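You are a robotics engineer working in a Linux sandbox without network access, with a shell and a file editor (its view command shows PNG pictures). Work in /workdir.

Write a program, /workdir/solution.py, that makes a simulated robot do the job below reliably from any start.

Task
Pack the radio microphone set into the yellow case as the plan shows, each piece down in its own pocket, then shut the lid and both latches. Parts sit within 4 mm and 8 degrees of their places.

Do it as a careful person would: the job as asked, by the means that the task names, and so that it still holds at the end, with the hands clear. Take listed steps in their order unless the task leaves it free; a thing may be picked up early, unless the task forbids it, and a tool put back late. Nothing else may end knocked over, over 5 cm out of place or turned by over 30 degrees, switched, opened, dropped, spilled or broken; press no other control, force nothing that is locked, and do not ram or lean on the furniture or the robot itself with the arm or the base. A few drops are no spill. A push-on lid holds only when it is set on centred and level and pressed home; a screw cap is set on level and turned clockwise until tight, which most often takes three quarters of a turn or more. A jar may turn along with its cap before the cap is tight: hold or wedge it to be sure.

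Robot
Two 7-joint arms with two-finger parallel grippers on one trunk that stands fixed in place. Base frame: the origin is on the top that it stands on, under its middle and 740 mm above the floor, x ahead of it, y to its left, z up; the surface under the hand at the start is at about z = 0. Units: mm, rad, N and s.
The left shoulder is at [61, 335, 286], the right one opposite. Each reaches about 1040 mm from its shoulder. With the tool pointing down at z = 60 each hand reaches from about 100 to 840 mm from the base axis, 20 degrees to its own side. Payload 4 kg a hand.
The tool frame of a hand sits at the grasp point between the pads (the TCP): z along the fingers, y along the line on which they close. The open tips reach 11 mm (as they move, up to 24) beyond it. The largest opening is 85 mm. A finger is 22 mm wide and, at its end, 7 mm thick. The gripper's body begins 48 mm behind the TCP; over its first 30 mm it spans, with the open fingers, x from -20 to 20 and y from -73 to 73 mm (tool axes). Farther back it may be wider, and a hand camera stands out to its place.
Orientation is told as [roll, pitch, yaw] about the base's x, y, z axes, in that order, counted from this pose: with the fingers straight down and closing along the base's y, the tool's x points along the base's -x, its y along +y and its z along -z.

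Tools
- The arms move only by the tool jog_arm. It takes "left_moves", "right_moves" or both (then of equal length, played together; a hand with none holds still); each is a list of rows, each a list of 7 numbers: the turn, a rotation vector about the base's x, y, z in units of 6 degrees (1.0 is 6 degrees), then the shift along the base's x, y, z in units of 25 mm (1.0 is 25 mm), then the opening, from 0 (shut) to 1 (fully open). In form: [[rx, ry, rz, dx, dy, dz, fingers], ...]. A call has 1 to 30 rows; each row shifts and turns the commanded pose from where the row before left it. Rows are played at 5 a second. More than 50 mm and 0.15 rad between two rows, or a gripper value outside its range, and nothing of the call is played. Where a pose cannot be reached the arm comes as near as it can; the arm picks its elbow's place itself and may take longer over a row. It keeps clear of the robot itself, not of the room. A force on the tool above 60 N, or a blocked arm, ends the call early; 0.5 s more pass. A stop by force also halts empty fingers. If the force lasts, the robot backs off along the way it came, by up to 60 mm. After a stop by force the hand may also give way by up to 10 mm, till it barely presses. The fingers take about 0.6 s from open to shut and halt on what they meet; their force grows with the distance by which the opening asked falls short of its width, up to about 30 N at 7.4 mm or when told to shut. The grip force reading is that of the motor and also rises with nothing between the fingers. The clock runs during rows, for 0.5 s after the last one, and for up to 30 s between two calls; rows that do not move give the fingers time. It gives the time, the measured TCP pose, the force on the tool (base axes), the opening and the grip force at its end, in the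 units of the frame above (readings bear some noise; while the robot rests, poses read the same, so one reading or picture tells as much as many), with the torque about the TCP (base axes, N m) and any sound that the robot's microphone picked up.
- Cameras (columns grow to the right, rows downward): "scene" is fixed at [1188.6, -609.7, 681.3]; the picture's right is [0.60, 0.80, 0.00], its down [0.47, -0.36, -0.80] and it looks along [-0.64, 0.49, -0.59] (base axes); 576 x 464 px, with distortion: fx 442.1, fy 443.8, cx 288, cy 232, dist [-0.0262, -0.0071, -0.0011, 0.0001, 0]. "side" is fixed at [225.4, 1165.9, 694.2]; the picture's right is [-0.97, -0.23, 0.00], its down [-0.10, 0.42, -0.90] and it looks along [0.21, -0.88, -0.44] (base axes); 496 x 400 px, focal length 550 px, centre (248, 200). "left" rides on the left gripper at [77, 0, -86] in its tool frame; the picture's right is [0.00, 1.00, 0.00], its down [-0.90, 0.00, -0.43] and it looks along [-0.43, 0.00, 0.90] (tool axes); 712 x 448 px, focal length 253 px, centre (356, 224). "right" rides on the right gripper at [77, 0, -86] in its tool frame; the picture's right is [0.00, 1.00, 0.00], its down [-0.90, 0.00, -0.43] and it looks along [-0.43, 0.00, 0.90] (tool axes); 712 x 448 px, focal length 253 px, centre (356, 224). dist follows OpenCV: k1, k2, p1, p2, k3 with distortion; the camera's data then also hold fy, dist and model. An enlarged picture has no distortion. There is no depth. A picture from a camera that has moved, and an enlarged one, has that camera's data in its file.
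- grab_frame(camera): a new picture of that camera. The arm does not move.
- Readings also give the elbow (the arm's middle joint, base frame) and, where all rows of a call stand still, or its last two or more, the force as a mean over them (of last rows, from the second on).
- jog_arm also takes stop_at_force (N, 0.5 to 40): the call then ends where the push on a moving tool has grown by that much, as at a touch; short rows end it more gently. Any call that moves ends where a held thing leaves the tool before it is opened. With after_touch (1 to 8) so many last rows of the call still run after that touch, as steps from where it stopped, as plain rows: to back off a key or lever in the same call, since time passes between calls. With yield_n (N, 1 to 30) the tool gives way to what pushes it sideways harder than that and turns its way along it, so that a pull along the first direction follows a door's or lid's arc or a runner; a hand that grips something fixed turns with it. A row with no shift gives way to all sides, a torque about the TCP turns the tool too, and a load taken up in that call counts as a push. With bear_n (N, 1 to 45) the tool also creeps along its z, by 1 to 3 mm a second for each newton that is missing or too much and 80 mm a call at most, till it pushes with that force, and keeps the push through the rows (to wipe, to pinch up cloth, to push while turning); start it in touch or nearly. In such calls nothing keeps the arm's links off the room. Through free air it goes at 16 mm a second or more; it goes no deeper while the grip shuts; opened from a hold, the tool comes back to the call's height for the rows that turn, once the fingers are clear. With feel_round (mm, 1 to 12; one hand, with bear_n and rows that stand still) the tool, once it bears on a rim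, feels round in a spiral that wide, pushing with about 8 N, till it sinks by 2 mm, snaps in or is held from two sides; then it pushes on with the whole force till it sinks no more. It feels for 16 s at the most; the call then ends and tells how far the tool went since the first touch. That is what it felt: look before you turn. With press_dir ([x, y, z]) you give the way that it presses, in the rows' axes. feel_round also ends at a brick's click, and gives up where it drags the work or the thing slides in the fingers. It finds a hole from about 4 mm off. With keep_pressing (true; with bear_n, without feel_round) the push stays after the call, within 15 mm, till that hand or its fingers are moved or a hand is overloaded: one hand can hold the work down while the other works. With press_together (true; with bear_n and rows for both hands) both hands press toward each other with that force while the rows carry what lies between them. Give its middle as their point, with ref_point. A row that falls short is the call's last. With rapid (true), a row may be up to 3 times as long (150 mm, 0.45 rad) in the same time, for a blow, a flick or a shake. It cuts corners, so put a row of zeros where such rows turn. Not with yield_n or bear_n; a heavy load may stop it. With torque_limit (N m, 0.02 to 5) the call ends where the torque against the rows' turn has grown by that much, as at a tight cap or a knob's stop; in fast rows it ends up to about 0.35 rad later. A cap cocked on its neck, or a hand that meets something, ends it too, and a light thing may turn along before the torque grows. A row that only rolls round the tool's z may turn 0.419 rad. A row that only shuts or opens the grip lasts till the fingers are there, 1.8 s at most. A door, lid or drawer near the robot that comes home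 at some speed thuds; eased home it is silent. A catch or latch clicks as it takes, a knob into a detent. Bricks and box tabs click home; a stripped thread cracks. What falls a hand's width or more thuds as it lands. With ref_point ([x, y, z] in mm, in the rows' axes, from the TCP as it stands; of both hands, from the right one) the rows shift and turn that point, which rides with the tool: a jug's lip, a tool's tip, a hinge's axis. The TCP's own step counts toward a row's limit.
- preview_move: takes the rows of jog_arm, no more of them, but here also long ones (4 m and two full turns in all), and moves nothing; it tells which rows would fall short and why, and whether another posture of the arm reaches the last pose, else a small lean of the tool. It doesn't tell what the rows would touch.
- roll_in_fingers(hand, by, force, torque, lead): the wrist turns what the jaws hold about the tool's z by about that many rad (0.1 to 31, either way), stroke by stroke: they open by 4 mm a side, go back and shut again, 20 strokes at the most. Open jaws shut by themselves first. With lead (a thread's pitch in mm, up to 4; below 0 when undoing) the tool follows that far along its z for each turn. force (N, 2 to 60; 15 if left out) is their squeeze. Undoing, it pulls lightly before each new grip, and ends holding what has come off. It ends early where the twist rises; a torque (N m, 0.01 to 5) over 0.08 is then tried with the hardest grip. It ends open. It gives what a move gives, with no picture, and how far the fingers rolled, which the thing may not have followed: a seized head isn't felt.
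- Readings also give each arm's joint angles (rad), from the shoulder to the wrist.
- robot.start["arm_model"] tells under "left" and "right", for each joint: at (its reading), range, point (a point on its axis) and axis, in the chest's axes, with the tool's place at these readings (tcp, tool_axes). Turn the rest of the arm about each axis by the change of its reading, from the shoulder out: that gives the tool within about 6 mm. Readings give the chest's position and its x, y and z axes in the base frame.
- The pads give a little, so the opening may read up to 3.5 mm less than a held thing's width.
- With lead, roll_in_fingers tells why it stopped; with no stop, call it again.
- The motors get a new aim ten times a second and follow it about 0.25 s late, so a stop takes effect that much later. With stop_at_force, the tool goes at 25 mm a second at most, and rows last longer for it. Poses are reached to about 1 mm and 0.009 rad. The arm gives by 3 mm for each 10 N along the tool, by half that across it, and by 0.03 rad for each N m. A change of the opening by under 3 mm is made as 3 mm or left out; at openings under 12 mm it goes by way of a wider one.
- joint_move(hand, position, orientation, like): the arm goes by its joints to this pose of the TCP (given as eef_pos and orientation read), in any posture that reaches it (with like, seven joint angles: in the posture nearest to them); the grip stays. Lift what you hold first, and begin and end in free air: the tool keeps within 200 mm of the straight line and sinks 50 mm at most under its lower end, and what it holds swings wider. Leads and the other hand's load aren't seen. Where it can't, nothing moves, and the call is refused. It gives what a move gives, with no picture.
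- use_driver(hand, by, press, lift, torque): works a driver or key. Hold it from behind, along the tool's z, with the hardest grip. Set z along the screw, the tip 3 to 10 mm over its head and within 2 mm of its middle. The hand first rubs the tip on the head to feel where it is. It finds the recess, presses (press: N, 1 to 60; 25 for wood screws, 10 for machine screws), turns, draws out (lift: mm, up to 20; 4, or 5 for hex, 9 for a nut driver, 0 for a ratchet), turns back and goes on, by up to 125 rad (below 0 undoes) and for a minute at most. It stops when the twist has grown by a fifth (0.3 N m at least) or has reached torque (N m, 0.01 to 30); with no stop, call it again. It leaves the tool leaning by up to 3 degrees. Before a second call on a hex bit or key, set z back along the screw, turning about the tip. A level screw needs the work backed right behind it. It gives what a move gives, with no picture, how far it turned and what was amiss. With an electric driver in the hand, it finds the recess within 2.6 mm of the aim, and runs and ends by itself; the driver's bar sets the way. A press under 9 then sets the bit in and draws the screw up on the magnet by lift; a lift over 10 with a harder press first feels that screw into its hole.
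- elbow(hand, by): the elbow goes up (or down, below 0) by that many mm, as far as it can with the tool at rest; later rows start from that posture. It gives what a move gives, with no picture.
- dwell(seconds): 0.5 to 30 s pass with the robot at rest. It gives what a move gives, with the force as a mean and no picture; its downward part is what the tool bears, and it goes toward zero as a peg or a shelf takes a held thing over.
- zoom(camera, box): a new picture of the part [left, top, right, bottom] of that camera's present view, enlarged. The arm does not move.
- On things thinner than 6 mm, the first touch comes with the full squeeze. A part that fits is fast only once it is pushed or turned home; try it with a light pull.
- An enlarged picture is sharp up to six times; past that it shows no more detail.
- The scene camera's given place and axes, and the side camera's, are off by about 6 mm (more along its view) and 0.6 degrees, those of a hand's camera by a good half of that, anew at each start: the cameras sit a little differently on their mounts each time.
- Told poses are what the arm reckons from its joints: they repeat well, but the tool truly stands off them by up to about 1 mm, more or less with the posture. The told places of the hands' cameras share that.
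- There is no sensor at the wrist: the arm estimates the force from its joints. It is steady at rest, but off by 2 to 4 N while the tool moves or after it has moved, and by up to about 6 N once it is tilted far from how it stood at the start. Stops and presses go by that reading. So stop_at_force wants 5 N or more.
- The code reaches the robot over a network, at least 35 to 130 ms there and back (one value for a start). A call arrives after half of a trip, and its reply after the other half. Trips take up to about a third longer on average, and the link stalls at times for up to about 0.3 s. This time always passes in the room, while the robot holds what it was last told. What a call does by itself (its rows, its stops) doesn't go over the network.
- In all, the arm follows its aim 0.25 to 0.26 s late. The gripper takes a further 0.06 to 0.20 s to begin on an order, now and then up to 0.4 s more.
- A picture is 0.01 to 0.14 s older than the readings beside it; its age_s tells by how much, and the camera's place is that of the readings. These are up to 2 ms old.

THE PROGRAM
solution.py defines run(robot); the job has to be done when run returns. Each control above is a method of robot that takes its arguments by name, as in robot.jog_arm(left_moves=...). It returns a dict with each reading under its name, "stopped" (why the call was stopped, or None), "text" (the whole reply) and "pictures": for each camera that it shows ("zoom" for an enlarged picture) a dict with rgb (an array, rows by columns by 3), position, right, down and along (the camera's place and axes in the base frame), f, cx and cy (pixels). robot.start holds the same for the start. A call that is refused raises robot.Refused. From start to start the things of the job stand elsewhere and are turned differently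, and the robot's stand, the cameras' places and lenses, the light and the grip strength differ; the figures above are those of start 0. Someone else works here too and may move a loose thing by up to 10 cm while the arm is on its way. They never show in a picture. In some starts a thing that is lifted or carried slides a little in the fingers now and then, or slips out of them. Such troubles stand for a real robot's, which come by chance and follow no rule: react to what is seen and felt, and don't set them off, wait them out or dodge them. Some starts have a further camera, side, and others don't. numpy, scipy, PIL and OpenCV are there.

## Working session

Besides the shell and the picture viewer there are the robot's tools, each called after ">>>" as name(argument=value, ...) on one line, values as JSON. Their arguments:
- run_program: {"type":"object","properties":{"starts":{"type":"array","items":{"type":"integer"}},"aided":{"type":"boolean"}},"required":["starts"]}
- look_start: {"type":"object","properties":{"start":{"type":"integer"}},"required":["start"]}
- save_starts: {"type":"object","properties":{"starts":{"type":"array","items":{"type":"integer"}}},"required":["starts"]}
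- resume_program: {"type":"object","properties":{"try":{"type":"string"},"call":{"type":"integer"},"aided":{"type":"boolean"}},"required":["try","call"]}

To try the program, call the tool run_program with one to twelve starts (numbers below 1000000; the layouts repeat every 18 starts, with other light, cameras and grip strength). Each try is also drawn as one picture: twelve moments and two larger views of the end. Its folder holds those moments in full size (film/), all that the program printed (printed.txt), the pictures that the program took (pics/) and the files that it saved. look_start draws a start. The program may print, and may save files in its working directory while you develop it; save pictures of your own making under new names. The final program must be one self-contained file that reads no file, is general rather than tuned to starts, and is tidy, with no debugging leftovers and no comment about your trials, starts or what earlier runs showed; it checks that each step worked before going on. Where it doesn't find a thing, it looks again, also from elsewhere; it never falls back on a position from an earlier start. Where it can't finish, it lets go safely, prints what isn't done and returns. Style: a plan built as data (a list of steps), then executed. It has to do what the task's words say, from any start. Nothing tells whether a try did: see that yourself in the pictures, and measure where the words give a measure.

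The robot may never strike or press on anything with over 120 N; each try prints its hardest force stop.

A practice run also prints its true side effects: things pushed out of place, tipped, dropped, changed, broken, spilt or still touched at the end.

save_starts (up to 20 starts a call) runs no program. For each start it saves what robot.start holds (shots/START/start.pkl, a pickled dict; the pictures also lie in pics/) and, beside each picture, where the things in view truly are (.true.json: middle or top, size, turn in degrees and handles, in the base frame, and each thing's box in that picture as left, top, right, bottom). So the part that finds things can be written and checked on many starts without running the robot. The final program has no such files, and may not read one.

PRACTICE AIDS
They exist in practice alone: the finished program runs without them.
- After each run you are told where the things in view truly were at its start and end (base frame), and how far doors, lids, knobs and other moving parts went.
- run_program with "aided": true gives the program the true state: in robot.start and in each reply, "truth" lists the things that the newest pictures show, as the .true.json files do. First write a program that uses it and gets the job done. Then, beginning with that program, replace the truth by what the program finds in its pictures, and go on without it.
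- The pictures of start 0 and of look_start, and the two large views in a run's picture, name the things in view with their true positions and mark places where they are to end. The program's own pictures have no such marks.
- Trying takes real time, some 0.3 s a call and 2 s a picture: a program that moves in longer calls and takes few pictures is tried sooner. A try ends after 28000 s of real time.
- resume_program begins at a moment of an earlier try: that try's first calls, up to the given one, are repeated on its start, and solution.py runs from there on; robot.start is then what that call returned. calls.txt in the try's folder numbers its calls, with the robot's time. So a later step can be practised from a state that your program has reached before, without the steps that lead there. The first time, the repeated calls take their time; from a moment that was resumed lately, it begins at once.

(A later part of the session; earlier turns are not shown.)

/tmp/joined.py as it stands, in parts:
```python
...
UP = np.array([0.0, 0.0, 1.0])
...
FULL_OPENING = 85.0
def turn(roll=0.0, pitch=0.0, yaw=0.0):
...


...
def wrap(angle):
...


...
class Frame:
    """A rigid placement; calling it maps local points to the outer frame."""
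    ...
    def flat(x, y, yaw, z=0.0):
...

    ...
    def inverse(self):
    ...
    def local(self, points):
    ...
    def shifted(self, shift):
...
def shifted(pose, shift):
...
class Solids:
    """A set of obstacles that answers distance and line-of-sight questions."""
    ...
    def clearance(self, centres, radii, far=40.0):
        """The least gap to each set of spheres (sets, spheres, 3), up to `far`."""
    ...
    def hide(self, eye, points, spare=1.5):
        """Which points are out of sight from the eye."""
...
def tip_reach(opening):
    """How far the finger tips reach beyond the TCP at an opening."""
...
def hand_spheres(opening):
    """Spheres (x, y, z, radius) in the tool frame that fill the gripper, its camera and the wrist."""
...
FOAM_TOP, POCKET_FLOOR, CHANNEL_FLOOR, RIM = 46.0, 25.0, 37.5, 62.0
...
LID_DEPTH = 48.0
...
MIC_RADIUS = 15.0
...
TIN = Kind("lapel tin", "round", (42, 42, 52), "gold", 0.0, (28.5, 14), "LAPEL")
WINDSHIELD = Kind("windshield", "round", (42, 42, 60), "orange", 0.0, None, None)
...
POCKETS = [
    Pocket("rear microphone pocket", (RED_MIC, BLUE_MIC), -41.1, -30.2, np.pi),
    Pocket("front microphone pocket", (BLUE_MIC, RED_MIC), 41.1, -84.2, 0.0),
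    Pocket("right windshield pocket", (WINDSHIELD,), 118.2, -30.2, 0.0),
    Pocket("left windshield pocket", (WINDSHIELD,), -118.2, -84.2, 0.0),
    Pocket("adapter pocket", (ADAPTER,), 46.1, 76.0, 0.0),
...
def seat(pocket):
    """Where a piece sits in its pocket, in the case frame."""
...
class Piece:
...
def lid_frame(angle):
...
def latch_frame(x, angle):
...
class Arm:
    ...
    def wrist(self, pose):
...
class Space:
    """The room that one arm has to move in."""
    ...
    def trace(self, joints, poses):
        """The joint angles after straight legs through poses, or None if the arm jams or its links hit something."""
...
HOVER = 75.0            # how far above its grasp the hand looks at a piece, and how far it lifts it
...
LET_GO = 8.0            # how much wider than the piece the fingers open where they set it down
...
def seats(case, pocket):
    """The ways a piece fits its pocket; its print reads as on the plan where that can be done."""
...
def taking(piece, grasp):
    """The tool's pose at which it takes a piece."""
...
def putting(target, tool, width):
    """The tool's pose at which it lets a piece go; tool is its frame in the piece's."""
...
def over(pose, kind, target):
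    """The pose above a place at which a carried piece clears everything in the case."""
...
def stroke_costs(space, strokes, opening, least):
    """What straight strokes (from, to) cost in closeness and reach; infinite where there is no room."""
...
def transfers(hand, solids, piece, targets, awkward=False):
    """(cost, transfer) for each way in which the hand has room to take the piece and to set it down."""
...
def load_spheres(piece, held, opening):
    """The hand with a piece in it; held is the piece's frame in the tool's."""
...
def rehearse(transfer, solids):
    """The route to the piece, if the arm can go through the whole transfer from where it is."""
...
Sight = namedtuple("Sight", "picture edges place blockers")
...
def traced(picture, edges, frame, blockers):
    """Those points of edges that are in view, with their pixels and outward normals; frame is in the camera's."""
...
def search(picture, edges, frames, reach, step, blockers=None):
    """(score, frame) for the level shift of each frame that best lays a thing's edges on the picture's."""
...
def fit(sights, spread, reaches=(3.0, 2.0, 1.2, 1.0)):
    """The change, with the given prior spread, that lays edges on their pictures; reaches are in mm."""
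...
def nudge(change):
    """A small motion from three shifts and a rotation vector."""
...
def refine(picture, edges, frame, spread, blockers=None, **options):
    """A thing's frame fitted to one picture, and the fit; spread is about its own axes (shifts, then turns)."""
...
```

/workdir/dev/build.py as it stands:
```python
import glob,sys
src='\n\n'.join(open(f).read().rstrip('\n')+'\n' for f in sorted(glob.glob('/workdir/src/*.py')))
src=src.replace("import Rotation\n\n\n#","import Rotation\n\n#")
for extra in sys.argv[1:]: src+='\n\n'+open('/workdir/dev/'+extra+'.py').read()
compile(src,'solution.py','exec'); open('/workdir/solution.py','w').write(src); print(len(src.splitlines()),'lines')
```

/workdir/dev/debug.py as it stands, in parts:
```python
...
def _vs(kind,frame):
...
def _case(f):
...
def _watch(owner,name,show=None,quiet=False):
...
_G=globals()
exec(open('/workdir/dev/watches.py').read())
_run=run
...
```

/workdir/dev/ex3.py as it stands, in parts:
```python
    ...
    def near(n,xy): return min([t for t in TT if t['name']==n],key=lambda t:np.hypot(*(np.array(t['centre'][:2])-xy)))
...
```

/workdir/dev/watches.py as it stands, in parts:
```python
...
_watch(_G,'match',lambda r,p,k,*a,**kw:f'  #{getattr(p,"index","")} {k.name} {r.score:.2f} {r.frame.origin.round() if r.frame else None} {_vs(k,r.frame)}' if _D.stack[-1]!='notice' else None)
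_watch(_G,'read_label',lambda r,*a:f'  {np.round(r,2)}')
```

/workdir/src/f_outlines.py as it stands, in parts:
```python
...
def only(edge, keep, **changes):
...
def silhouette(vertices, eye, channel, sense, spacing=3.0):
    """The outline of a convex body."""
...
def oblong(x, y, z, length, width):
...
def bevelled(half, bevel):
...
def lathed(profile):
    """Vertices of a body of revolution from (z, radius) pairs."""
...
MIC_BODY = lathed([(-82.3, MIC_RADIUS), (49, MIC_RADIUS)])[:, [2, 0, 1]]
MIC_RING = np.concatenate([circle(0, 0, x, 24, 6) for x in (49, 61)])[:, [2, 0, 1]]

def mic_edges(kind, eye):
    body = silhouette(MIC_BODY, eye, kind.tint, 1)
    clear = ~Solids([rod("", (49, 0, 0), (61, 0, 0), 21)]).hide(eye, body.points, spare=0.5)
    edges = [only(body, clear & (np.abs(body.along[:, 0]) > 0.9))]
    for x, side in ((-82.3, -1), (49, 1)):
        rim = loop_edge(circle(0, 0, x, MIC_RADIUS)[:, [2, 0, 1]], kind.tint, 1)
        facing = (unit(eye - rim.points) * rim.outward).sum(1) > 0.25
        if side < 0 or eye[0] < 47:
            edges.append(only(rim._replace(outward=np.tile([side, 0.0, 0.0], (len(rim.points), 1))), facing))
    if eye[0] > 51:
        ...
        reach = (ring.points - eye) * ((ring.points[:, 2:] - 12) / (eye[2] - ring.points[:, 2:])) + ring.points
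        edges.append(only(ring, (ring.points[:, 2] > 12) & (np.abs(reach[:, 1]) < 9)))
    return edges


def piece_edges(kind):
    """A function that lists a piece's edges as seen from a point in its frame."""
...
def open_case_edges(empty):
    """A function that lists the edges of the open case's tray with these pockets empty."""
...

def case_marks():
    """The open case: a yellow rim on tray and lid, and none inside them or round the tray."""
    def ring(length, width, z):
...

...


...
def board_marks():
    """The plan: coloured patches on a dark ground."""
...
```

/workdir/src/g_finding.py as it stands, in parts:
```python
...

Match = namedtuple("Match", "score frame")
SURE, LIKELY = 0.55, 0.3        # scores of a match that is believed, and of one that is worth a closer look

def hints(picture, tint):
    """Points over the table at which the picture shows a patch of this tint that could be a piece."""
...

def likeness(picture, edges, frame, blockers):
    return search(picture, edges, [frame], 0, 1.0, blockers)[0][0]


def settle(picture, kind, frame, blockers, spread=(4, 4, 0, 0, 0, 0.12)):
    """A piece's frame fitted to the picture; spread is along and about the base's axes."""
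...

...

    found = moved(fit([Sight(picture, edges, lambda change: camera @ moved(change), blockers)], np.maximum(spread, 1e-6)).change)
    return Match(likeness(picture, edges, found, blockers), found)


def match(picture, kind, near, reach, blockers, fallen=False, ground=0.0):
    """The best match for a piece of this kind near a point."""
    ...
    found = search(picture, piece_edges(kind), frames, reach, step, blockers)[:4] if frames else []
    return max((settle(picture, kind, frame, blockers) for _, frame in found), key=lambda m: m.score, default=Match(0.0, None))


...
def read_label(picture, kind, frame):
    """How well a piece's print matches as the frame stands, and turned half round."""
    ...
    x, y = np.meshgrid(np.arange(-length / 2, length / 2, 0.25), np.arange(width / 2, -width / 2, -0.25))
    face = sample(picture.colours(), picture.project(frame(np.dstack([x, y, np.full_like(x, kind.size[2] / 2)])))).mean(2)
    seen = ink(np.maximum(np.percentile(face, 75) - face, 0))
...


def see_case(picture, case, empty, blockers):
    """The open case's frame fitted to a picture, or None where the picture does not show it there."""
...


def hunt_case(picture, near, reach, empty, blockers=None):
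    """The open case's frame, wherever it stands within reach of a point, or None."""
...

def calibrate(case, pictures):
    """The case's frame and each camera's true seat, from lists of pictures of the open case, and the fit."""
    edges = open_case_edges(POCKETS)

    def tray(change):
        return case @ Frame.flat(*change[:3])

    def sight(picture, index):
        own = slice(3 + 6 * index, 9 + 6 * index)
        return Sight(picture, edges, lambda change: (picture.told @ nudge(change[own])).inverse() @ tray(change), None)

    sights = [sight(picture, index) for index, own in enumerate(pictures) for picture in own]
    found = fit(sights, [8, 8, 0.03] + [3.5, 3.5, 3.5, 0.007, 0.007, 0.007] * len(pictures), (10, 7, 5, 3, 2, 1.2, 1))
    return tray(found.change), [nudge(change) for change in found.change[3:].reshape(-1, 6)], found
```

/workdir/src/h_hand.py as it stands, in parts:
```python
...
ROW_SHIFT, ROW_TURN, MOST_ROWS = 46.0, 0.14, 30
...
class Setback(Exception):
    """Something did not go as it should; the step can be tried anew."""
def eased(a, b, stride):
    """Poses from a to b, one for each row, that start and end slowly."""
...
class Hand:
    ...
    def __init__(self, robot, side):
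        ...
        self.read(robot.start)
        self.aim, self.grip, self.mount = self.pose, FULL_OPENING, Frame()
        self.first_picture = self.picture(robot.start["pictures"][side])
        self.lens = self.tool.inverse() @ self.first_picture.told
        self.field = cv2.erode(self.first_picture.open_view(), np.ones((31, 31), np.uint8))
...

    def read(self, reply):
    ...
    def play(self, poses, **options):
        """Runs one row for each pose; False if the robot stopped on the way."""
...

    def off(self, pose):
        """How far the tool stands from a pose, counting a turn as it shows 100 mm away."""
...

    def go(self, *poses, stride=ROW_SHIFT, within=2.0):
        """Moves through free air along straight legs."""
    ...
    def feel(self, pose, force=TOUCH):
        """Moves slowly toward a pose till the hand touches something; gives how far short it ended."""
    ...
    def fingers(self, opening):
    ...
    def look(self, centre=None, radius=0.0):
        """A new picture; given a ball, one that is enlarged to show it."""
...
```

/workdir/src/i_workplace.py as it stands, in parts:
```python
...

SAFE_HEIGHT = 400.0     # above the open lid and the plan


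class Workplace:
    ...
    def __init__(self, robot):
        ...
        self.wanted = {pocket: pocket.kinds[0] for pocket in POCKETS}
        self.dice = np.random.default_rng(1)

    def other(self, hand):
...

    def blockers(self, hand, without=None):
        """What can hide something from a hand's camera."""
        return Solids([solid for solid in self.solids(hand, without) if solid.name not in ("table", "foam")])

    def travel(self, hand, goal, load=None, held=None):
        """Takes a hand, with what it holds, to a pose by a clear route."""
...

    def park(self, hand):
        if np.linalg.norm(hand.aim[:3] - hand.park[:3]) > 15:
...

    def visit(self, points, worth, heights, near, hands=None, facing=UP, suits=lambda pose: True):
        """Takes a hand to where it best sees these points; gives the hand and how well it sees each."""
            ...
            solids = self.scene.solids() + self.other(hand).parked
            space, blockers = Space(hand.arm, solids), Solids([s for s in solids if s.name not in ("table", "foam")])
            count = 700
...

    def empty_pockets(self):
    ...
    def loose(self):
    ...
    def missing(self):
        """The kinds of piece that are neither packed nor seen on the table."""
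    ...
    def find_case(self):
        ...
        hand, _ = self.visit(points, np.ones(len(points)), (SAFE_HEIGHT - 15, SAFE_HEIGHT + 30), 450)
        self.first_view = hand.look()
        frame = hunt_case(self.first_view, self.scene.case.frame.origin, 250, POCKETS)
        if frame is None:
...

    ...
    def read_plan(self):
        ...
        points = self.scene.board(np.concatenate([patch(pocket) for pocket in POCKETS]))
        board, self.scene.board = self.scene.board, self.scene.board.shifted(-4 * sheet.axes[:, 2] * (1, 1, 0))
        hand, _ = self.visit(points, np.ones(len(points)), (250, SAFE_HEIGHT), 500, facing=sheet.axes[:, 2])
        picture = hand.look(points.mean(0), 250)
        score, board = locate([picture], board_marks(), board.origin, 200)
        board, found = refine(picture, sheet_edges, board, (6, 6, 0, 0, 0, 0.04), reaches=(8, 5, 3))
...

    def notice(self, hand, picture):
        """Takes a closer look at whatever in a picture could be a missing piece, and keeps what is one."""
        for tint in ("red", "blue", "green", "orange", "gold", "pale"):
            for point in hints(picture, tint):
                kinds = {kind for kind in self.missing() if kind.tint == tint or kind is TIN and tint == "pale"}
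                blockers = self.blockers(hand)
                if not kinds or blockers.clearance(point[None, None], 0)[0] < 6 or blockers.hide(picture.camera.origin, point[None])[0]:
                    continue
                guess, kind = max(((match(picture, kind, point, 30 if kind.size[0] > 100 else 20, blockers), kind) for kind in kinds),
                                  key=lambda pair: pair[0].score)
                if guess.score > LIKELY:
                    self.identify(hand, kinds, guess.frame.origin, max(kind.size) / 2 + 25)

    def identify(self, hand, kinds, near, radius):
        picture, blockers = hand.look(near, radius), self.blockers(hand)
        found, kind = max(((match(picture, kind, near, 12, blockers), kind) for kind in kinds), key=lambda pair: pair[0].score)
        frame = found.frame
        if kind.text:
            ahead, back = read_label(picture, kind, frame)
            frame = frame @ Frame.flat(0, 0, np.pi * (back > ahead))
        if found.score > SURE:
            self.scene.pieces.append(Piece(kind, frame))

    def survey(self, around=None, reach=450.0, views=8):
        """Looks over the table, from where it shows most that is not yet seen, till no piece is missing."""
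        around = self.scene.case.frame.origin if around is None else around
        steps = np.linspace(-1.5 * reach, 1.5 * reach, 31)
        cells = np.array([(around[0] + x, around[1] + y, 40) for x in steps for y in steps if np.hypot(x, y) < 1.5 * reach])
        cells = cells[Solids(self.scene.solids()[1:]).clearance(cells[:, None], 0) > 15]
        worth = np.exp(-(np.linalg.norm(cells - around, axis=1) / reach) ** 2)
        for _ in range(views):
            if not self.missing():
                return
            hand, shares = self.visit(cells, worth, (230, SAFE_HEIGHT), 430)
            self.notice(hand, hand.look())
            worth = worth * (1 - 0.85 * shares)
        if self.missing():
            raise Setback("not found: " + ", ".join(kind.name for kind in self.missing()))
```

View /workdir/out/m.png

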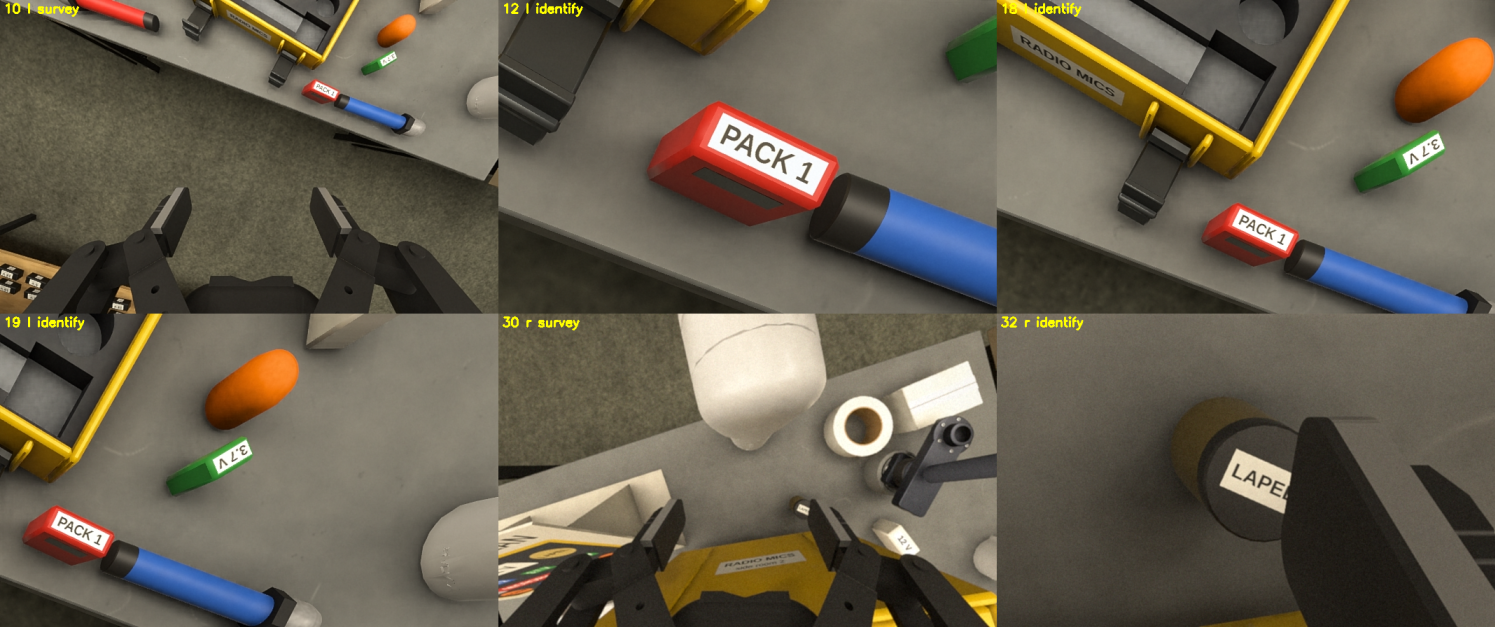

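```bash
cd /workdir && python - <<'EOF'
def sub(path,*pairs):
    s=open(path).read()
    for a,b in pairs:
        assert a in s,(path,a); s=s.replace(a,b)
    open(path,'w').write(s)
open('dev/sub.py','w').write('''def sub(path,*pairs):
    path='/workdir/'+path; s=open(path).read()
    for a,b in pairs:
        assert a in s,(path,a); s=s.replace(a,b)
    open(path,'w').write(s)
def cut(path,a,b,new):
    path='/workdir/'+path; s=open(path).read(); i=s.index(a); j=s.index(b,i) if b else len(s)
    open(path,'w').write(s[:i]+new+s[j:])
''')
import sys; sys.path.insert(0,'dev'); from sub import *
sub('src/f_outlines.py',
('''        edges.append(only(ring, (ring.points[:, 2] > 12) & (np.abs(reach[:, 1]) < 9)))
    return edges''','''        edges.append(only(ring, (ring.points[:, 2] > 12) & (np.abs(reach[:, 1]) < 9)))
    ring, tail, head = (silhouette(shape, eye, "light", sense, 2.0) for shape, sense in ((MIC_RING, -1), (MIC_TAIL, -1), (MIC_HEAD, 0)))
    return edges + [only(ring, np.abs(ring.points[:, 1]) > 19), only(tail, tail.points[:, 0] < -85), only(head, head.points[:, 0] > 86)]'''),
('''MIC_RING = ''','''MIC_TAIL = lathed([(-101, MIC_RADIUS), (-82.3, MIC_RADIUS)])[:, [2, 0, 1]]
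MIC_HEAD = lathed([(81 + 20 * np.sin(a), 20 * np.cos(a)) for a in np.linspace(-1.2, 1.5, 10)])[:, [2, 0, 1]]
MIC_RING = '''))
sub('src/f_outlines.py',('''def case_marks():''','''def shut_case_edges(eye):
    """The outline of the shut case, but for its front and back, where latches, tab and hinges stand out."""
    outline = silhouette(bevelled(np.array([165, 125, 55.0]), 3.0) + 55 * UP, eye, "yellow", 1, 6.0)
    x, y, _ = np.abs(outline.points.T)
    return [only(outline, (y < 115) | (x > 135) | (outline.points[:, 2] > 100) & (x > 40))]


def case_marks():'''))
cut('src/g_finding.py','def likeness(','def settle(','''def judge(picture, edges, frame, blockers):
    """How well the picture shows a thing at a frame, and what share of its edges is in view."""
    listed = edges(frame.local(picture.camera.origin))
    count = sum(len(points) for _, points, _, _ in traced(picture, listed, picture.camera.inverse() @ frame, blockers))
    return Match(search(picture, edges, [frame], 0, 1.0, blockers)[0][0], frame, count / sum(len(edge.points) for edge in listed))


''')
sub('src/g_finding.py',('"score frame")','"score frame shown")'),("Match(likeness(picture, edges, found, blockers), found)","judge(picture, edges, found, blockers)"),("Match(0.0, None)","Match(0.0, None, 0.0)"),
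("kind.size[2] / 2)])))).mean(2)","kind.size[2] / 2)])))).max(2)"),
('''def see_case(''','''def see_held(picture, kind, held):
    """How a piece lies in the fingers, as a match in the tool's frame; it may have slid between the pads."""
    edges, tool = piece_edges(kind), picture.tool

    def fitted(start):
        def moved(change):
            return tool @ nudge(change) @ start

        camera = picture.camera.inverse()
        change = fit([Sight(picture, edges, lambda change: camera @ moved(change), None)], (3, 0.8, 2, 0.008, 0.03, 0.008)).change
        return judge(picture, edges, moved(change), None)

    found = fitted(held)
    if found.score < GOOD:
        slid = [Frame((x, 0, z), turn(pitch=pitch)) @ held for pitch in np.radians(np.arange(-40, 41, 5))
                for x in range(-15, 16, 5) for z in range(-5, 26, 5)]
        best = search(picture, edges, [tool @ frame for frame in slid], 0, 4.0)[:4]
        found = max([found] + [fitted(tool.inverse() @ frame) for _, frame in best], key=lambda option: option.score)
    return found._replace(frame=tool.inverse() @ found.frame)


def see_case('''),
("SURE, LIKELY = 0.55, 0.3        # scores of a match that is believed, and of one that is worth a closer look",
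 "GOOD, SURE, LIKELY = 0.65, 0.5, 0.35    # scores of a match that is exact, that is believed, and that is worth a closer look"))
cut('src/g_finding.py','def calibrate(',None,'''def calibrate(case, pictures):
    """The case's frame, each camera's true seat and the fit, from each hand's pictures of the empty case."""
    edges = open_case_edges(POCKETS)
    spread, sights = [8, 8, 0.03] + [3, 3, 4, 0.005, 0.005, 0.005] * len(pictures), []

    def sight(picture, mount, stray):
        def place(change):
            camera = picture.told.shifted(change[stray:stray + 3]) @ nudge(change[mount:mount + 6])
            return camera.inverse() @ case @ Frame.flat(*change[:3])
        return Sight(picture, edges, place, None)

    for index, own in enumerate(pictures):
        for picture in own:
            sights.append(sight(picture, 3 + 6 * index, len(spread)))
            spread += [0.5, 0.5, 0.5]
    found = fit(sights, spread, (10, 7, 5, 3, 2, 1.2, 1))
    mounts = [nudge(found.change[3 + 6 * index:9 + 6 * index]) for index in range(len(pictures))]
    return case @ Frame.flat(*found.change[:3]), mounts, found
''')
cut('src/i_workplace.py','    def blockers(','    def travel(','''    def blockers(self, hand, without=None):
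        """What can hide something from a hand's camera."""
        return Solids(self.solids(hand, without) + hand.arm.solids(hand.joints, hand.opening)[:3])

''')
sub('src/i_workplace.py',('Solids([s for s in solids if s.name not in ("table", "foam")])','Solids([*solids, hand.arm.base])'),
("self.first_view = hand.look()\n        frame = hunt_case(self.first_view,","frame = hunt_case(hand.look(),"),
("        board, self.scene.board = self.scene.board, self.scene.board.shifted(-4 * sheet.axes[:, 2] * (1, 1, 0))\n        hand, _ = self.visit(points, ","        hand, _ = self.visit(points + 6 * sheet.axes[:, 2], "),
("board_marks(), board.origin, 200","board_marks(), self.scene.board.origin, 200"))
cut('src/i_workplace.py','    def notice(',None,'''    def notice(self, hand, picture):
        """Takes a closer look at whatever in a picture could be a missing piece, and keeps what is one."""
        for tint in ("red", "blue", "green", "orange", "gold", "pale"):
            for point in hints(picture, tint):
                kinds = {kind for kind in self.missing() if kind.tint == tint or kind is TIN and tint == "pale"}
                blockers = self.blockers(hand)
                if not kinds or np.linalg.norm(point - self.scene.case.frame.origin) > SEARCH_RADIUS:
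                    continue
                if blockers.clearance(point[None, None], 0)[0] < 6 or blockers.hide(picture.camera.origin, point[None])[0]:
                    continue
                guesses = {kind: match(picture, kind, point, 30 if kind.size[0] > 100 else 20, blockers) for kind in kinds}
                for kind, guess in sorted(guesses.items(), key=lambda pair: -pair[1].score):
                    if guess.score < LIKELY + 0.1 * (tint == "pale") or guess.shown < 0.75 or self.identify(hand, kind, guess.frame):
                        break

    def identify(self, hand, kind, guess):
        """Keeps a piece if an enlarged picture shows it, with its print, where it is guessed to be."""
        picture = hand.look(guess.origin, max(kind.size) / 2 + 25)
        score, frame, shown = match(picture, kind, guess.origin, 12, self.blockers(hand))
        ahead, back = read_label(picture, kind, frame) if kind.text else (1, 0)
        if score < SURE or shown < 0.75 or max(ahead, back) < 0.45:
            return False
        self.scene.pieces.append(Piece(kind, frame @ Frame.flat(0, 0, np.pi * (back > ahead))))
        self.spots.append(frame.origin * (1, 1, 0))
        return True

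    def survey(self, around=None, reach=SEARCH_RADIUS, views=8):
        """Looks over the table, from where it shows most that is not yet seen, till no piece is missing."""
        around = self.scene.case.frame.origin if around is None else around
        steps = np.linspace(-reach, reach, 31)
        cells = np.array([(around[0] + x, around[1] + y, 40) for x in steps for y in steps if np.hypot(x, y) < reach])
        unseen = np.exp(-2 * (np.linalg.norm(cells - around, axis=1) / reach) ** 2)
        for _ in range(views):
            if not self.missing():
                return
            gaps = Solids(self.scene.solids()[1:]).clearance(cells[:, None], 0, far=500)
            hand, shares = self.visit(cells, unseen * (gaps > 15) * np.exp(-(gaps / 200) ** 2), (230, SAFE_HEIGHT), 430)
            self.notice(hand, hand.look())
            unseen = unseen * (1 - 0.9 * shares)
        if self.missing():
            raise Setback("not found: " + ", ".join(kind.name for kind in self.missing()))

    def review(self, hand, picture):
        """Follows the loose pieces that a picture shows; False if one is not where it was thought to be."""
        steady = True
        for piece in self.loose():
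            blockers = self.blockers(hand, piece)
            distance = np.linalg.norm(piece.frame.origin - picture.camera.origin)
            if distance > 330 or judge(picture, piece_edges(piece.kind), piece.frame, blockers).shown < 0.55:
                continue
            start = search(picture, piece_edges(piece.kind), [piece.frame], 9, 3, blockers)[0][1]
            found = settle(picture, piece.kind, start, blockers)
            if found.score > SURE:
                steady &= np.linalg.norm(found.frame.origin - piece.frame.origin) < 8
                piece.frame = found.frame
            elif found.shown > 0.8:
                self.scene.pieces.remove(piece)
                steady = False
        if not steady:
            self.notice(hand, picture)
        return steady
''')
sub('src/i_workplace.py',("SAFE_HEIGHT = 400.0     # above the open lid and the plan","SAFE_HEIGHT = 400.0     # above the open lid and the plan\nSEARCH_RADIUS = 720.0   # how far from the case pieces are looked for"),
("        self.dice = np.random.default_rng(1)\n","        self.spots = []     # places on the table where pieces have stood\n        self.dice = np.random.default_rng(1)\n"))
sub('src/h_hand.py',("        self.aim, self.grip, self.mount = self.pose, FULL_OPENING, Frame()\n","        self.aim, self.grip, self.mount = self.pose, FULL_OPENING, Frame()\n        self.load = self.held = None    # the piece in the fingers, and its frame in the tool's\n"),
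("    def off(self, pose):",'''    def near(self, pose):
        """The pose with the yaw that lies nearest to the hand's."""
        return np.r_[pose[:5], self.aim[5] + wrap(pose[5] - self.aim[5])]

    def off(self, pose):'''))
cut('src/i_workplace.py','    def travel(','    def park(','''    def travel(self, hand, goal):
        """Takes a hand, with what it holds, to a pose by a clear route."""
        load = hand.load
        spheres = load_spheres(load, hand.held, hand.opening) if load else hand_spheres(max(hand.opening, hand.grip))
        route = Space(hand.arm, self.solids(hand, load)).route(hand.joints, hand.aim, goal, spheres, loaded=bool(load))
        if route is None:
            raise Setback(f"the {hand.side} hand has no clear way")
        hand.go(*route.poses, stride=34.0 if load else ROW_SHIFT)

''')
EOF
cat > src/j_packing.py <<'EOF'
# ---------------------------------------------------------------- packing

FOAM_SQUEEZE = 6.0      # how far a windshield is squashed to hold it


class NoRoom(Setback):
    """No hand can move the piece as things stand."""


class Packer(Workplace):
    def choose(self, pieces, targets, awkward=False):
        """The cheapest transfer of one of the pieces that an arm can go through, with the route to it, or None."""
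        options = []
        for piece, hand in itertools.product(pieces, self.hands):
            solids = self.scene.solids(piece) + self.other(hand).parked
            idle = np.linalg.norm(hand.aim[:3] - hand.park[:3]) < 15
            options += [(cost + idle, transfer, solids) for cost, transfer in transfers(hand, solids, piece, targets, awkward)]
        for _, transfer, solids in sorted(options, key=lambda option: option[0])[:25]:
            route = rehearse(transfer, solids)
            if route:
                return transfer, route
        return None

    def take(self, transfer, route):
        """Goes over the piece, looks at it anew, grips it and lifts it."""
        hand, piece, grasp = transfer[:3]
        self.park(self.other(hand))
        hand.grip = transfer.opening
        hand.go(*route.poses)
        picture = hand.look()
        if not self.review(hand, picture):
            raise Setback("something on the table has moved")
        if judge(picture, piece_edges(piece.kind), piece.frame, self.blockers(hand, piece)).score < SURE:
            self.scene.pieces.remove(piece)
            raise Setback(f"the {piece.kind.name} is not where it was")
        pose = hand.near(taking(piece, grasp))
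        hover = shifted(pose, HOVER * transfer.rise)
        hand.go(shifted(pose, 45 * transfer.rise))
        if hand.feel(pose) > 4:
            hand.go(hover, stride=20)
            raise Setback(f"the fingers touched something at the {piece.kind.name}")
        soft = piece.kind is WINDSHIELD
        hand.fingers(grasp.width - FOAM_SQUEEZE if soft else 0)
        if not -4 - soft * FOAM_SQUEEZE < hand.opening - grasp.width < 2.5:
            hand.fingers(transfer.opening)
            hand.go(hover, stride=20)
            raise Setback(f"the fingers missed the {piece.kind.name}")
        hand.load, hand.held = piece, grasp.frame.inverse()
        hand.go(hover, stride=20)

    def watch_load(self, hand):
        """Sees how the piece lies in the fingers; gives the picture."""
        picture = hand.look()
        found = see_held(picture, hand.load.kind, hand.held)
        if found.score < LIKELY:
            raise Setback(f"the {hand.load.kind.name} is not seen in the fingers")
        hand.held = found.frame
        hand.load.frame = hand.tool @ hand.held
        return picture

    def follow_case(self, hand, picture):
        """Sees where the open case stands."""
        case, empty, blockers = self.scene.case, self.empty_pockets(), self.blockers(hand)
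        frame = see_case(picture, case.frame, empty, blockers) or hunt_case(picture, case.frame.origin, 130, empty)
        if frame is None:
            raise Setback("the case is not where it was")
        case.frame = frame

    def let_go(self, hand, width):
        """Opens the fingers a little and draws them up clear of the piece."""
        piece, hand.load = hand.load, None
        hand.fingers(width + LET_GO)
        hand.go(shifted(hand.aim, HOVER * UP), stride=25)
        return piece

    def insert(self, transfer, pocket):
        """Carries the piece over its pocket, lines it up by sight and lowers it till it sits."""
        hand, piece, grasp, target = transfer[:4]
        case, kind = self.scene.case, piece.kind
        place = case.frame.inverse() @ target.frame
        depth = FOAM_TOP + 6 - (place.origin[2] - kind.size[2] / 2)

        def aimed():
            put = putting(target._replace(frame=case.frame @ place), hand.held.inverse(), grasp.width)
            stroke = (put, over(put, kind, target))
            if stroke_costs(Space(hand.arm, self.solids(hand, piece)), [stroke], grasp.width + LET_GO, -1)[0] == np.inf:
                raise Setback(f"the {kind.name} has slid too far in the fingers")
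            return hand.near(put)

        self.travel(hand, over(aimed(), kind, target))
        self.follow_case(hand, self.watch_load(hand))
        self.travel(hand, over(aimed(), kind, target))
        hand.go(shifted(aimed(), depth * UP), stride=20)
        for _ in range(4):
            self.follow_case(hand, self.watch_load(hand))
            put = aimed()
            hand.go(shifted(put, depth * UP), stride=10, within=0.8)
            if hand.feel(shifted(put, -1.0 * UP)) < 5:
                break
            hand.go(shifted(put, depth * UP), stride=10)
        else:
            raise Setback(f"the {kind.name} does not go into the {pocket.name}")
        self.let_go(hand, grasp.width)
        piece.pocket, piece.seat = pocket, place
        picture = hand.look()
        self.follow_case(hand, picture)
        if not self.sits(hand, picture, piece):
            self.scene.pieces.remove(piece)
            raise Setback(f"the {kind.name} does not sit in the {pocket.name}")

    def sits(self, hand, picture, piece):
        """Whether the picture shows a piece down in its pocket."""
        place = self.scene.case.frame @ piece.seat
        found = settle(picture, piece.kind, place, self.blockers(hand, piece), (1.5, 1.5, 3, 0.03, 0.03, 0.03))
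        self.last_seen = found
        return found.score > LIKELY and np.linalg.norm(found.frame.origin - place.origin) < 4

    def pack(self, pocket):
        if pocket not in self.empty_pockets():
            return
        self.survey()
        pieces = [piece for piece in self.loose() if piece.kind is self.wanted[pocket]]
        targets = seats(self.scene.case.frame, pocket)
        chosen = self.choose(pieces, targets) or self.choose(pieces, targets, awkward=True)
        if chosen is None:
            raise NoRoom(f"no hand has room for the {self.wanted[pocket].name}")
        self.take(*chosen)
        self.insert(chosen[0], pocket)

    def check_pockets(self):
        """Sees each piece in its pocket once more."""
        for _ in range(1):
            unseen = [piece for piece in self.scene.pieces if piece.pocket]
            points = np.array([self.scene.case.frame(piece.seat((0, 0, piece.kind.size[2] / 2 + 3))) for piece in unseen])
            hand, _ = self.visit(points, np.ones(len(points)), (200, 300), 300)
            picture = hand.look(points.mean(0), 170)
            self.follow_case(hand, picture)
            for piece in unseen:
                self.sits(hand, picture, piece)

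    def recover(self):
        pass
EOF
cat > src/k_closing.py <<'EOF'
# ---------------------------------------------------------------- lid and latches

TAB_WIDTH, LATCH_WIDTH = 70.0, 36.0
LID_TOP = RIM + LID_DEPTH
LATCH_RAISED = np.radians(25)
HOLD_DOWN, MOST_PUSH = 35.0, 47.0


class Job(Packer):
    def over_case(self, point, side=1):
        """The pose at a point of the case frame with the fingers down, closing along the hinge."""
        frame = self.scene.case.frame
        return np.r_[frame(point), 0, 0, frame.yaw + side * np.pi / 2]

    def reach(self, hands, path_for, opening, ignoring):
        """Takes a hand to the start of a path that it can follow; path_for(side) gives it for either turn of the wrist."""
        for hand, side in itertools.product(hands, (1, -1)):
            path, other = path_for(side), self.other(hand)
            solids = self.solids(hand) if other.holding else self.scene.solids() + other.parked
            route = Space(hand.arm, solids).route(hand.joints, hand.aim, path[0], hand_spheres(max(opening, hand.opening)))
            if route:
                path = [np.r_[pose[:5], route.poses[-1][5]] for pose in path]
                room = Space(hand.arm, [solid for solid in solids if solid.name != ignoring])
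                if room.trace(route.joints, path) is not None:
                    if not other.holding:
                        self.park(other)
                    hand.grip = opening
                    hand.go(*route.poses)
                    return hand, side
        raise Setback("no hand gets there")

    def tab_path(self, angle, side):
        angles = np.linspace(self.scene.case.lid, angle, int(abs(angle - self.scene.case.lid) / 0.06) + 2)
        arc = [self.over_case(lid_frame(a)((0, -269.6, 26)) + 7 * UP, side) for a in angles]
        return [shifted(arc[0], 45 * UP), *arc]

    def swing_lid(self, angle):
        """Pinches the lid's tab and leads the lid round to an angle."""
        case = self.scene.case
        hand, side = self.reach(self.hands, lambda side: self.tab_path(angle, side), FULL_OPENING, "lid")
        above, *arc = map(hand.near, self.tab_path(angle, side))
        touched = hand.feel(arc[0]) > 4
        if not touched:
            hand.fingers(TAB_WIDTH - 6)
        if touched or abs(hand.opening - TAB_WIDTH) > 3:
            hand.fingers(FULL_OPENING)
            hand.go(above, stride=20)
            raise Setback("the fingers missed the lid's tab")
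        through = hand.play(np.array(arc[1:-2] if angle == 0 else arc[1:]))
        if through and angle == 0:
            through = hand.feel(arc[-1]) < 14
        case.lid = angle if through else np.arctan2(*(case.frame.local(hand.pose[:3])[:0:-1] - (RIM + 7, 125)) * (1, -1)) - 0.096
        hand.fingers(FULL_OPENING)
        hand.go(shifted(hand.aim, 50 * UP), stride=25)
        if not through:
            raise Setback("the lid did not go all the way")
        return hand

    def see_shut_case(self, hands=None):
        case = self.scene.case
        points = case.frame(oblong(0, 0, LID_TOP + 8, 330, 250))
        hand, _ = self.visit(points, np.ones(4), (300, 380), 400, hands)
        picture = hand.look()
        frames = [case.frame @ Frame.flat(0, 0, yaw) for yaw in np.radians(np.arange(-6, 7, 2))]
        frame = search(picture, shut_case_edges, frames, 24, 4)[0][1]
        frame, found = refine(picture, shut_case_edges, frame, (4, 4, 0, 0, 0, 0.03))
        if found.support < 0.5:
            raise Setback("the case does not look shut")
        case.frame = frame

    def shut_lid(self):
        if self.scene.case.lid > 0:
            self.swing_lid(0)
        self.see_shut_case()

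    def latch_path(self, x, side):
        angles = np.linspace(self.scene.case.latches[x], LATCH_RAISED, 10)
        arc = [self.over_case(latch_frame(x, a)((0, -17, 54)) + 12 * UP, side) for a in angles]
        return [np.r_[arc[0][:2], 160, arc[0][3:]], *arc]

    def raise_latch(self, x):
        """Pinches an open latch and turns it up against the lid's rim."""
        case = self.scene.case
        if case.latches[x] <= LATCH_RAISED:
            return
        hand, side = self.reach(self.hands, lambda side: self.latch_path(x, side), LATCH_WIDTH + 20, "latch")
        above, *arc = map(hand.near, self.latch_path(x, side))
        hand.go(shifted(arc[0], 45 * UP))
        through = hand.feel(arc[0]) < 4
        if through:
            hand.fingers(LATCH_WIDTH - 6)
            through = abs(hand.opening - LATCH_WIDTH) < 3 and hand.play(np.array(arc[1:]))
        hand.fingers(LATCH_WIDTH + 20)
        hand.go(np.r_[hand.aim[:2], above[2:]], stride=25)
        if not through:
            raise Setback("the fingers missed the latch")
        case.latches[x] = LATCH_RAISED

    def hold_lid(self):
        """Has one hand bear on the lid, so that the case stays put; gives the other hand."""
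        if not any(hand.holding for hand in self.hands):
            opening = FULL_OPENING / 2
            height = LID_TOP + tip_reach(opening)
            hand, side = self.reach(self.hands[::-1], lambda side: [self.over_case((0, 50, height + z), side) for z in (40, 0)], opening, None)
            hand.go(shifted(hand.aim, -28 * UP), stride=15)
            hand.feel(shifted(hand.aim, -20 * UP))
            if abs(hand.pose[2] - height) > 6:
                hand.go(shifted(hand.aim, 40 * UP), stride=20)
                raise Setback("the lid is not down")
            hand.play(np.tile(hand.aim, (5, 1)), bear_n=HOLD_DOWN, keep_pressing=True)
            hand.holding = True
        return next(hand for hand in self.hands if not hand.holding)

    def press_latch(self, x):
        """Presses a raised latch home with the shut fingers, in short steps, till it clicks."""
        case = self.scene.case

        def path(side):
            return [self.over_case((x, y, z), side) for y, z in ((-196, 160), (-196, 88), (-178, 88))]

        hand, side = self.reach([self.hold_lid()], path, 0.0, "latch")
        above, back, touch = map(hand.near, path(side))
        hand.go(back, stride=25)
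        rest = hand.force
        hand.play(eased(back, touch, 8))
        inward = case.frame.axes[:, 1]
        for _ in range(14):
            hand.play(np.linspace(hand.aim, shifted(hand.aim, 3 * inward), 3)[1:])
            if "click" in hand.heard or hand.stopped or (rest - hand.force) @ inward > MOST_PUSH:
                break
        clicked = "click" in hand.heard
        hand.go(back, above, stride=25)
        if not clicked:
            raise Setback("the latch did not click")
        case.latches[x] = 0.0

    def withdraw(self):
        for hand in sorted(self.hands, key=lambda hand: hand.holding):
            if hand.holding:
                hand.holding, hand.aim = False, hand.pose
                goal = shifted(hand.aim, 60 * UP)
                hand.play(eased(hand.aim, goal, 20))
                hand.go(goal, stride=20)
            self.park(hand)
EOF
cat > src/z_plan.py <<'EOF'
# ---------------------------------------------------------------- the plan

Step = namedtuple("Step", "name action arguments tries", defaults=((), 3))


def make_plan(job):
    return [
        Step("raise the hands", job.raise_hands),
        Step("find the case", job.find_case),
        Step("calibrate the hand cameras", job.calibrate_cameras),
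        Step("read the plan", job.read_plan),
        Step("find the pieces", job.survey),
        *(Step(f"fill the {pocket.name}", job.pack, (pocket,), 4) for pocket in POCKETS),
        Step("check the pockets", job.check_pockets),
        Step("shut the lid", job.shut_lid),
        *(Step(f"raise the {name} latch", job.raise_latch, (x,)) for name, x in (("left", -100.0), ("right", 100.0))),
        *(Step(f"press the {name} latch home", job.press_latch, (x,)) for name, x in (("left", -100.0), ("right", 100.0))),
        Step("take the hands clear", job.withdraw),
    ]


def run(robot):
    job = Job(robot)
    plan = make_plan(job)
    for index, step in enumerate(plan):
        for _ in range(step.tries):
            try:
                step.action(*step.arguments)
                break
            except Setback as setback:
                print(f"{step.name}: {setback}")
                if any(hand.load for hand in job.hands):
                    return
        else:
            print("Not done:", ", ".join(later.name for later in plan[index:]))
            return
    print("The set is packed, and the lid and both latches are shut.")
EOF
python - <<'EOF'
import sys; sys.path.insert(0,'/workdir/dev'); from sub import *
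sub('src/h_hand.py',("        self.first_picture = ","        self.holding = False            # whether it bears on the lid\n        self.first_picture = "))
sub('dev/watches.py',("_watch(_G,'read_label'","""def _inv(r,p,k,h):
    d=h.inverse()@r.frame if 0 else r.frame@h.inverse()
    return f'  #{p.index} {k.name} {r.score:.2f} shown {r.shown:.2f} moved {(r.frame.origin-h.origin).round(1)} {np.degrees(Rotation.from_matrix(d.axes).as_rotvec()).round(1)} {_vs(k,p.tool@r.frame)}'
_watch(_G,'see_held',_inv)
_watch(Packer,'choose',lambda r,*a,**k:r and f'{r[0].piece.kind.name} {r[0].hand.side} {r[1].poses[-1][:3].round()} {np.degrees(r[1].poses[-1][3:]).round()} w{r[0].grasp.width} twist {r[0].grasp.twist:.1f} tcost {r[0].target.cost} legs {len(r[1].poses)}' or 'NONE')
_watch(Packer,'take',quiet=True)
_watch(Packer,'insert',quiet=True)
_watch(Packer,'follow_case',lambda r,s,*a:'  '+_case(s.scene.case.frame))
_watch(Packer,'sits',lambda r,s,h,p,pc:f'  #{p.index} {r} {pc.kind.name} {s.last_seen.score:.2f} shown {s.last_seen.shown:.2f} {(s.scene.case.frame@pc.seat).local(s.last_seen.frame.origin).round(1)} seat-'+_vs(pc.kind,s.scene.case.frame@pc.seat))
_watch(Workplace,'review',lambda r,s,h,p:f'  #{p.index} {r} '+str([(q.kind.name[-5:],_vs(q.kind,q.frame)[4:-7]) for q in s.loose() if np.linalg.norm(q.frame.origin[:2]-h.aim[:2])<70]))
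_watch(Hand,'feel',lambda r,h,p,*a,**k:f'  short {r:.1f} {(h.pose-p)[:3].round(1)} F {h.force}')
_watch(Hand,'fingers',lambda r,h,o:f'  {o:.0f} -> {h.opening}' if o<h.opening-1.5 else None)
for _n in('swing_lid','raise_latch','press_latch','hold_lid','withdraw','check_pockets'): _watch(Job,_n)
_watch(Job,'see_shut_case',lambda r,s,*a:_case(s.scene.case.frame))
_watch(_G,'read_label'"""))
EOF
python dev/build.py debug
```

```text
1970 lines
```

>>> run_program(starts=[4], aided=true)

```text
start 4: the program ran to its end; ended at 323 s after 162 calls; force stops 0; side effects: radio set wind is still touched; picture: runs/011_start4/film.png
truly, at the start (base frame, mm): yellow case middle [391.0, -94.0, 31.0], turned 134.0 degrees; radio receiver middle [643.0, -338.0, 32.0], turned 126.0 degrees; mains adapter middle [-40.0, 157.0, 28.0], turned -146.0 degrees; lapel tin middle [146.0, -9.0, 26.0], turned 7.0 degrees; red belt pack middle [234.0, 83.0, 33.0], turned 49.0 degrees; blue belt pack middle [736.0, -270.0, 33.0], turned 108.0 degrees; spare cell middle [636.0, -83.0, 29.0], turned -63.0 degrees; spare cell middle [100.0, 135.0, 29.0], turned 142.0 degrees; windshield middle [503.0, -358.0, 30.0], turned 1.0 degrees; windshield middle [176.0, 164.0, 30.0], turned -52.0 degrees; red vocal microphone middle [761.0, -183.0, 19.0], turned -45.0 degrees; blue vocal microphone middle [323.0, 233.0, 19.0], turned 132.0 degrees; yellow case lid middle [260.0, -221.0, 183.0], turned to 100.0 degrees (shut 0.0, open 100.0); yellow case right latch middle [442.0, 96.0, 23.0], turned to 70.0 degrees (shut 0.0, open 70.0); yellow case left latch middle [582.0, -47.0, 23.0], turned to 70.0 degrees (shut 0.0, open 70.0); packing plan middle [442.0, -584.0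, 133.0], turned 137.0 degrees
truly, at the end (base frame, mm): yellow case middle [391.0, -94.0, 31.0], turned 134.0 degrees; radio receiver middle [643.0, -338.0, 32.0], turned 126.0 degrees; mains adapter middle [-40.0, 157.0, 28.0], turned -146.0 degrees; lapel tin middle [146.0, -9.0, 26.0], turned 7.0 degrees; red belt pack middle [234.0, 83.0, 33.0], turned 49.0 degrees; blue belt pack middle [736.0, -270.0, 33.0], turned 108.0 degrees; spare cell middle [636.0, -83.0, 29.0], turned -63.0 degrees; spare cell middle [100.0, 135.0, 29.0], turned 142.0 degrees; windshield middle [554.0, -101.0, 115.0], turned 127.0 degrees; windshield middle [331.0, 13.0, 56.0], turned 174.0 degrees; red vocal microphone middle [442.0, -99.0, 54.0], turned -46.0 degrees; blue vocal microphone middle [425.0, -4.0, 54.0], turned 134.0 degrees; yellow case left latch middle [582.0, -47.0, 23.0], turned to 70.0 degrees (shut 0.0, open 70.0); yellow case right latch middle [442.0, 96.0, 23.0], turned to 70.0 degrees (shut 0.0, open 70.0); yellow case lid middle [260.0, -221.0, 183.0], turned to 100.0 degrees (shut 0.0, open 100.0)
truly, parts that move: yellow case lid turns from 0 (shut) to 100 (open) degrees: 100 at the start, 100 to 100 on the way, 100 at the end; yellow case right latch turns from 0 (shut) to 70 (open) degrees: 70 at the start, 70 to 70 on the way, 70 at the end; yellow case left latch turns from 0 (shut) to 70 (open) degrees: 70 at the start, 70 to 70 on the way, 70 at the end
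fill the left windshield pocket: the windshield has slid too far in the fingers
```

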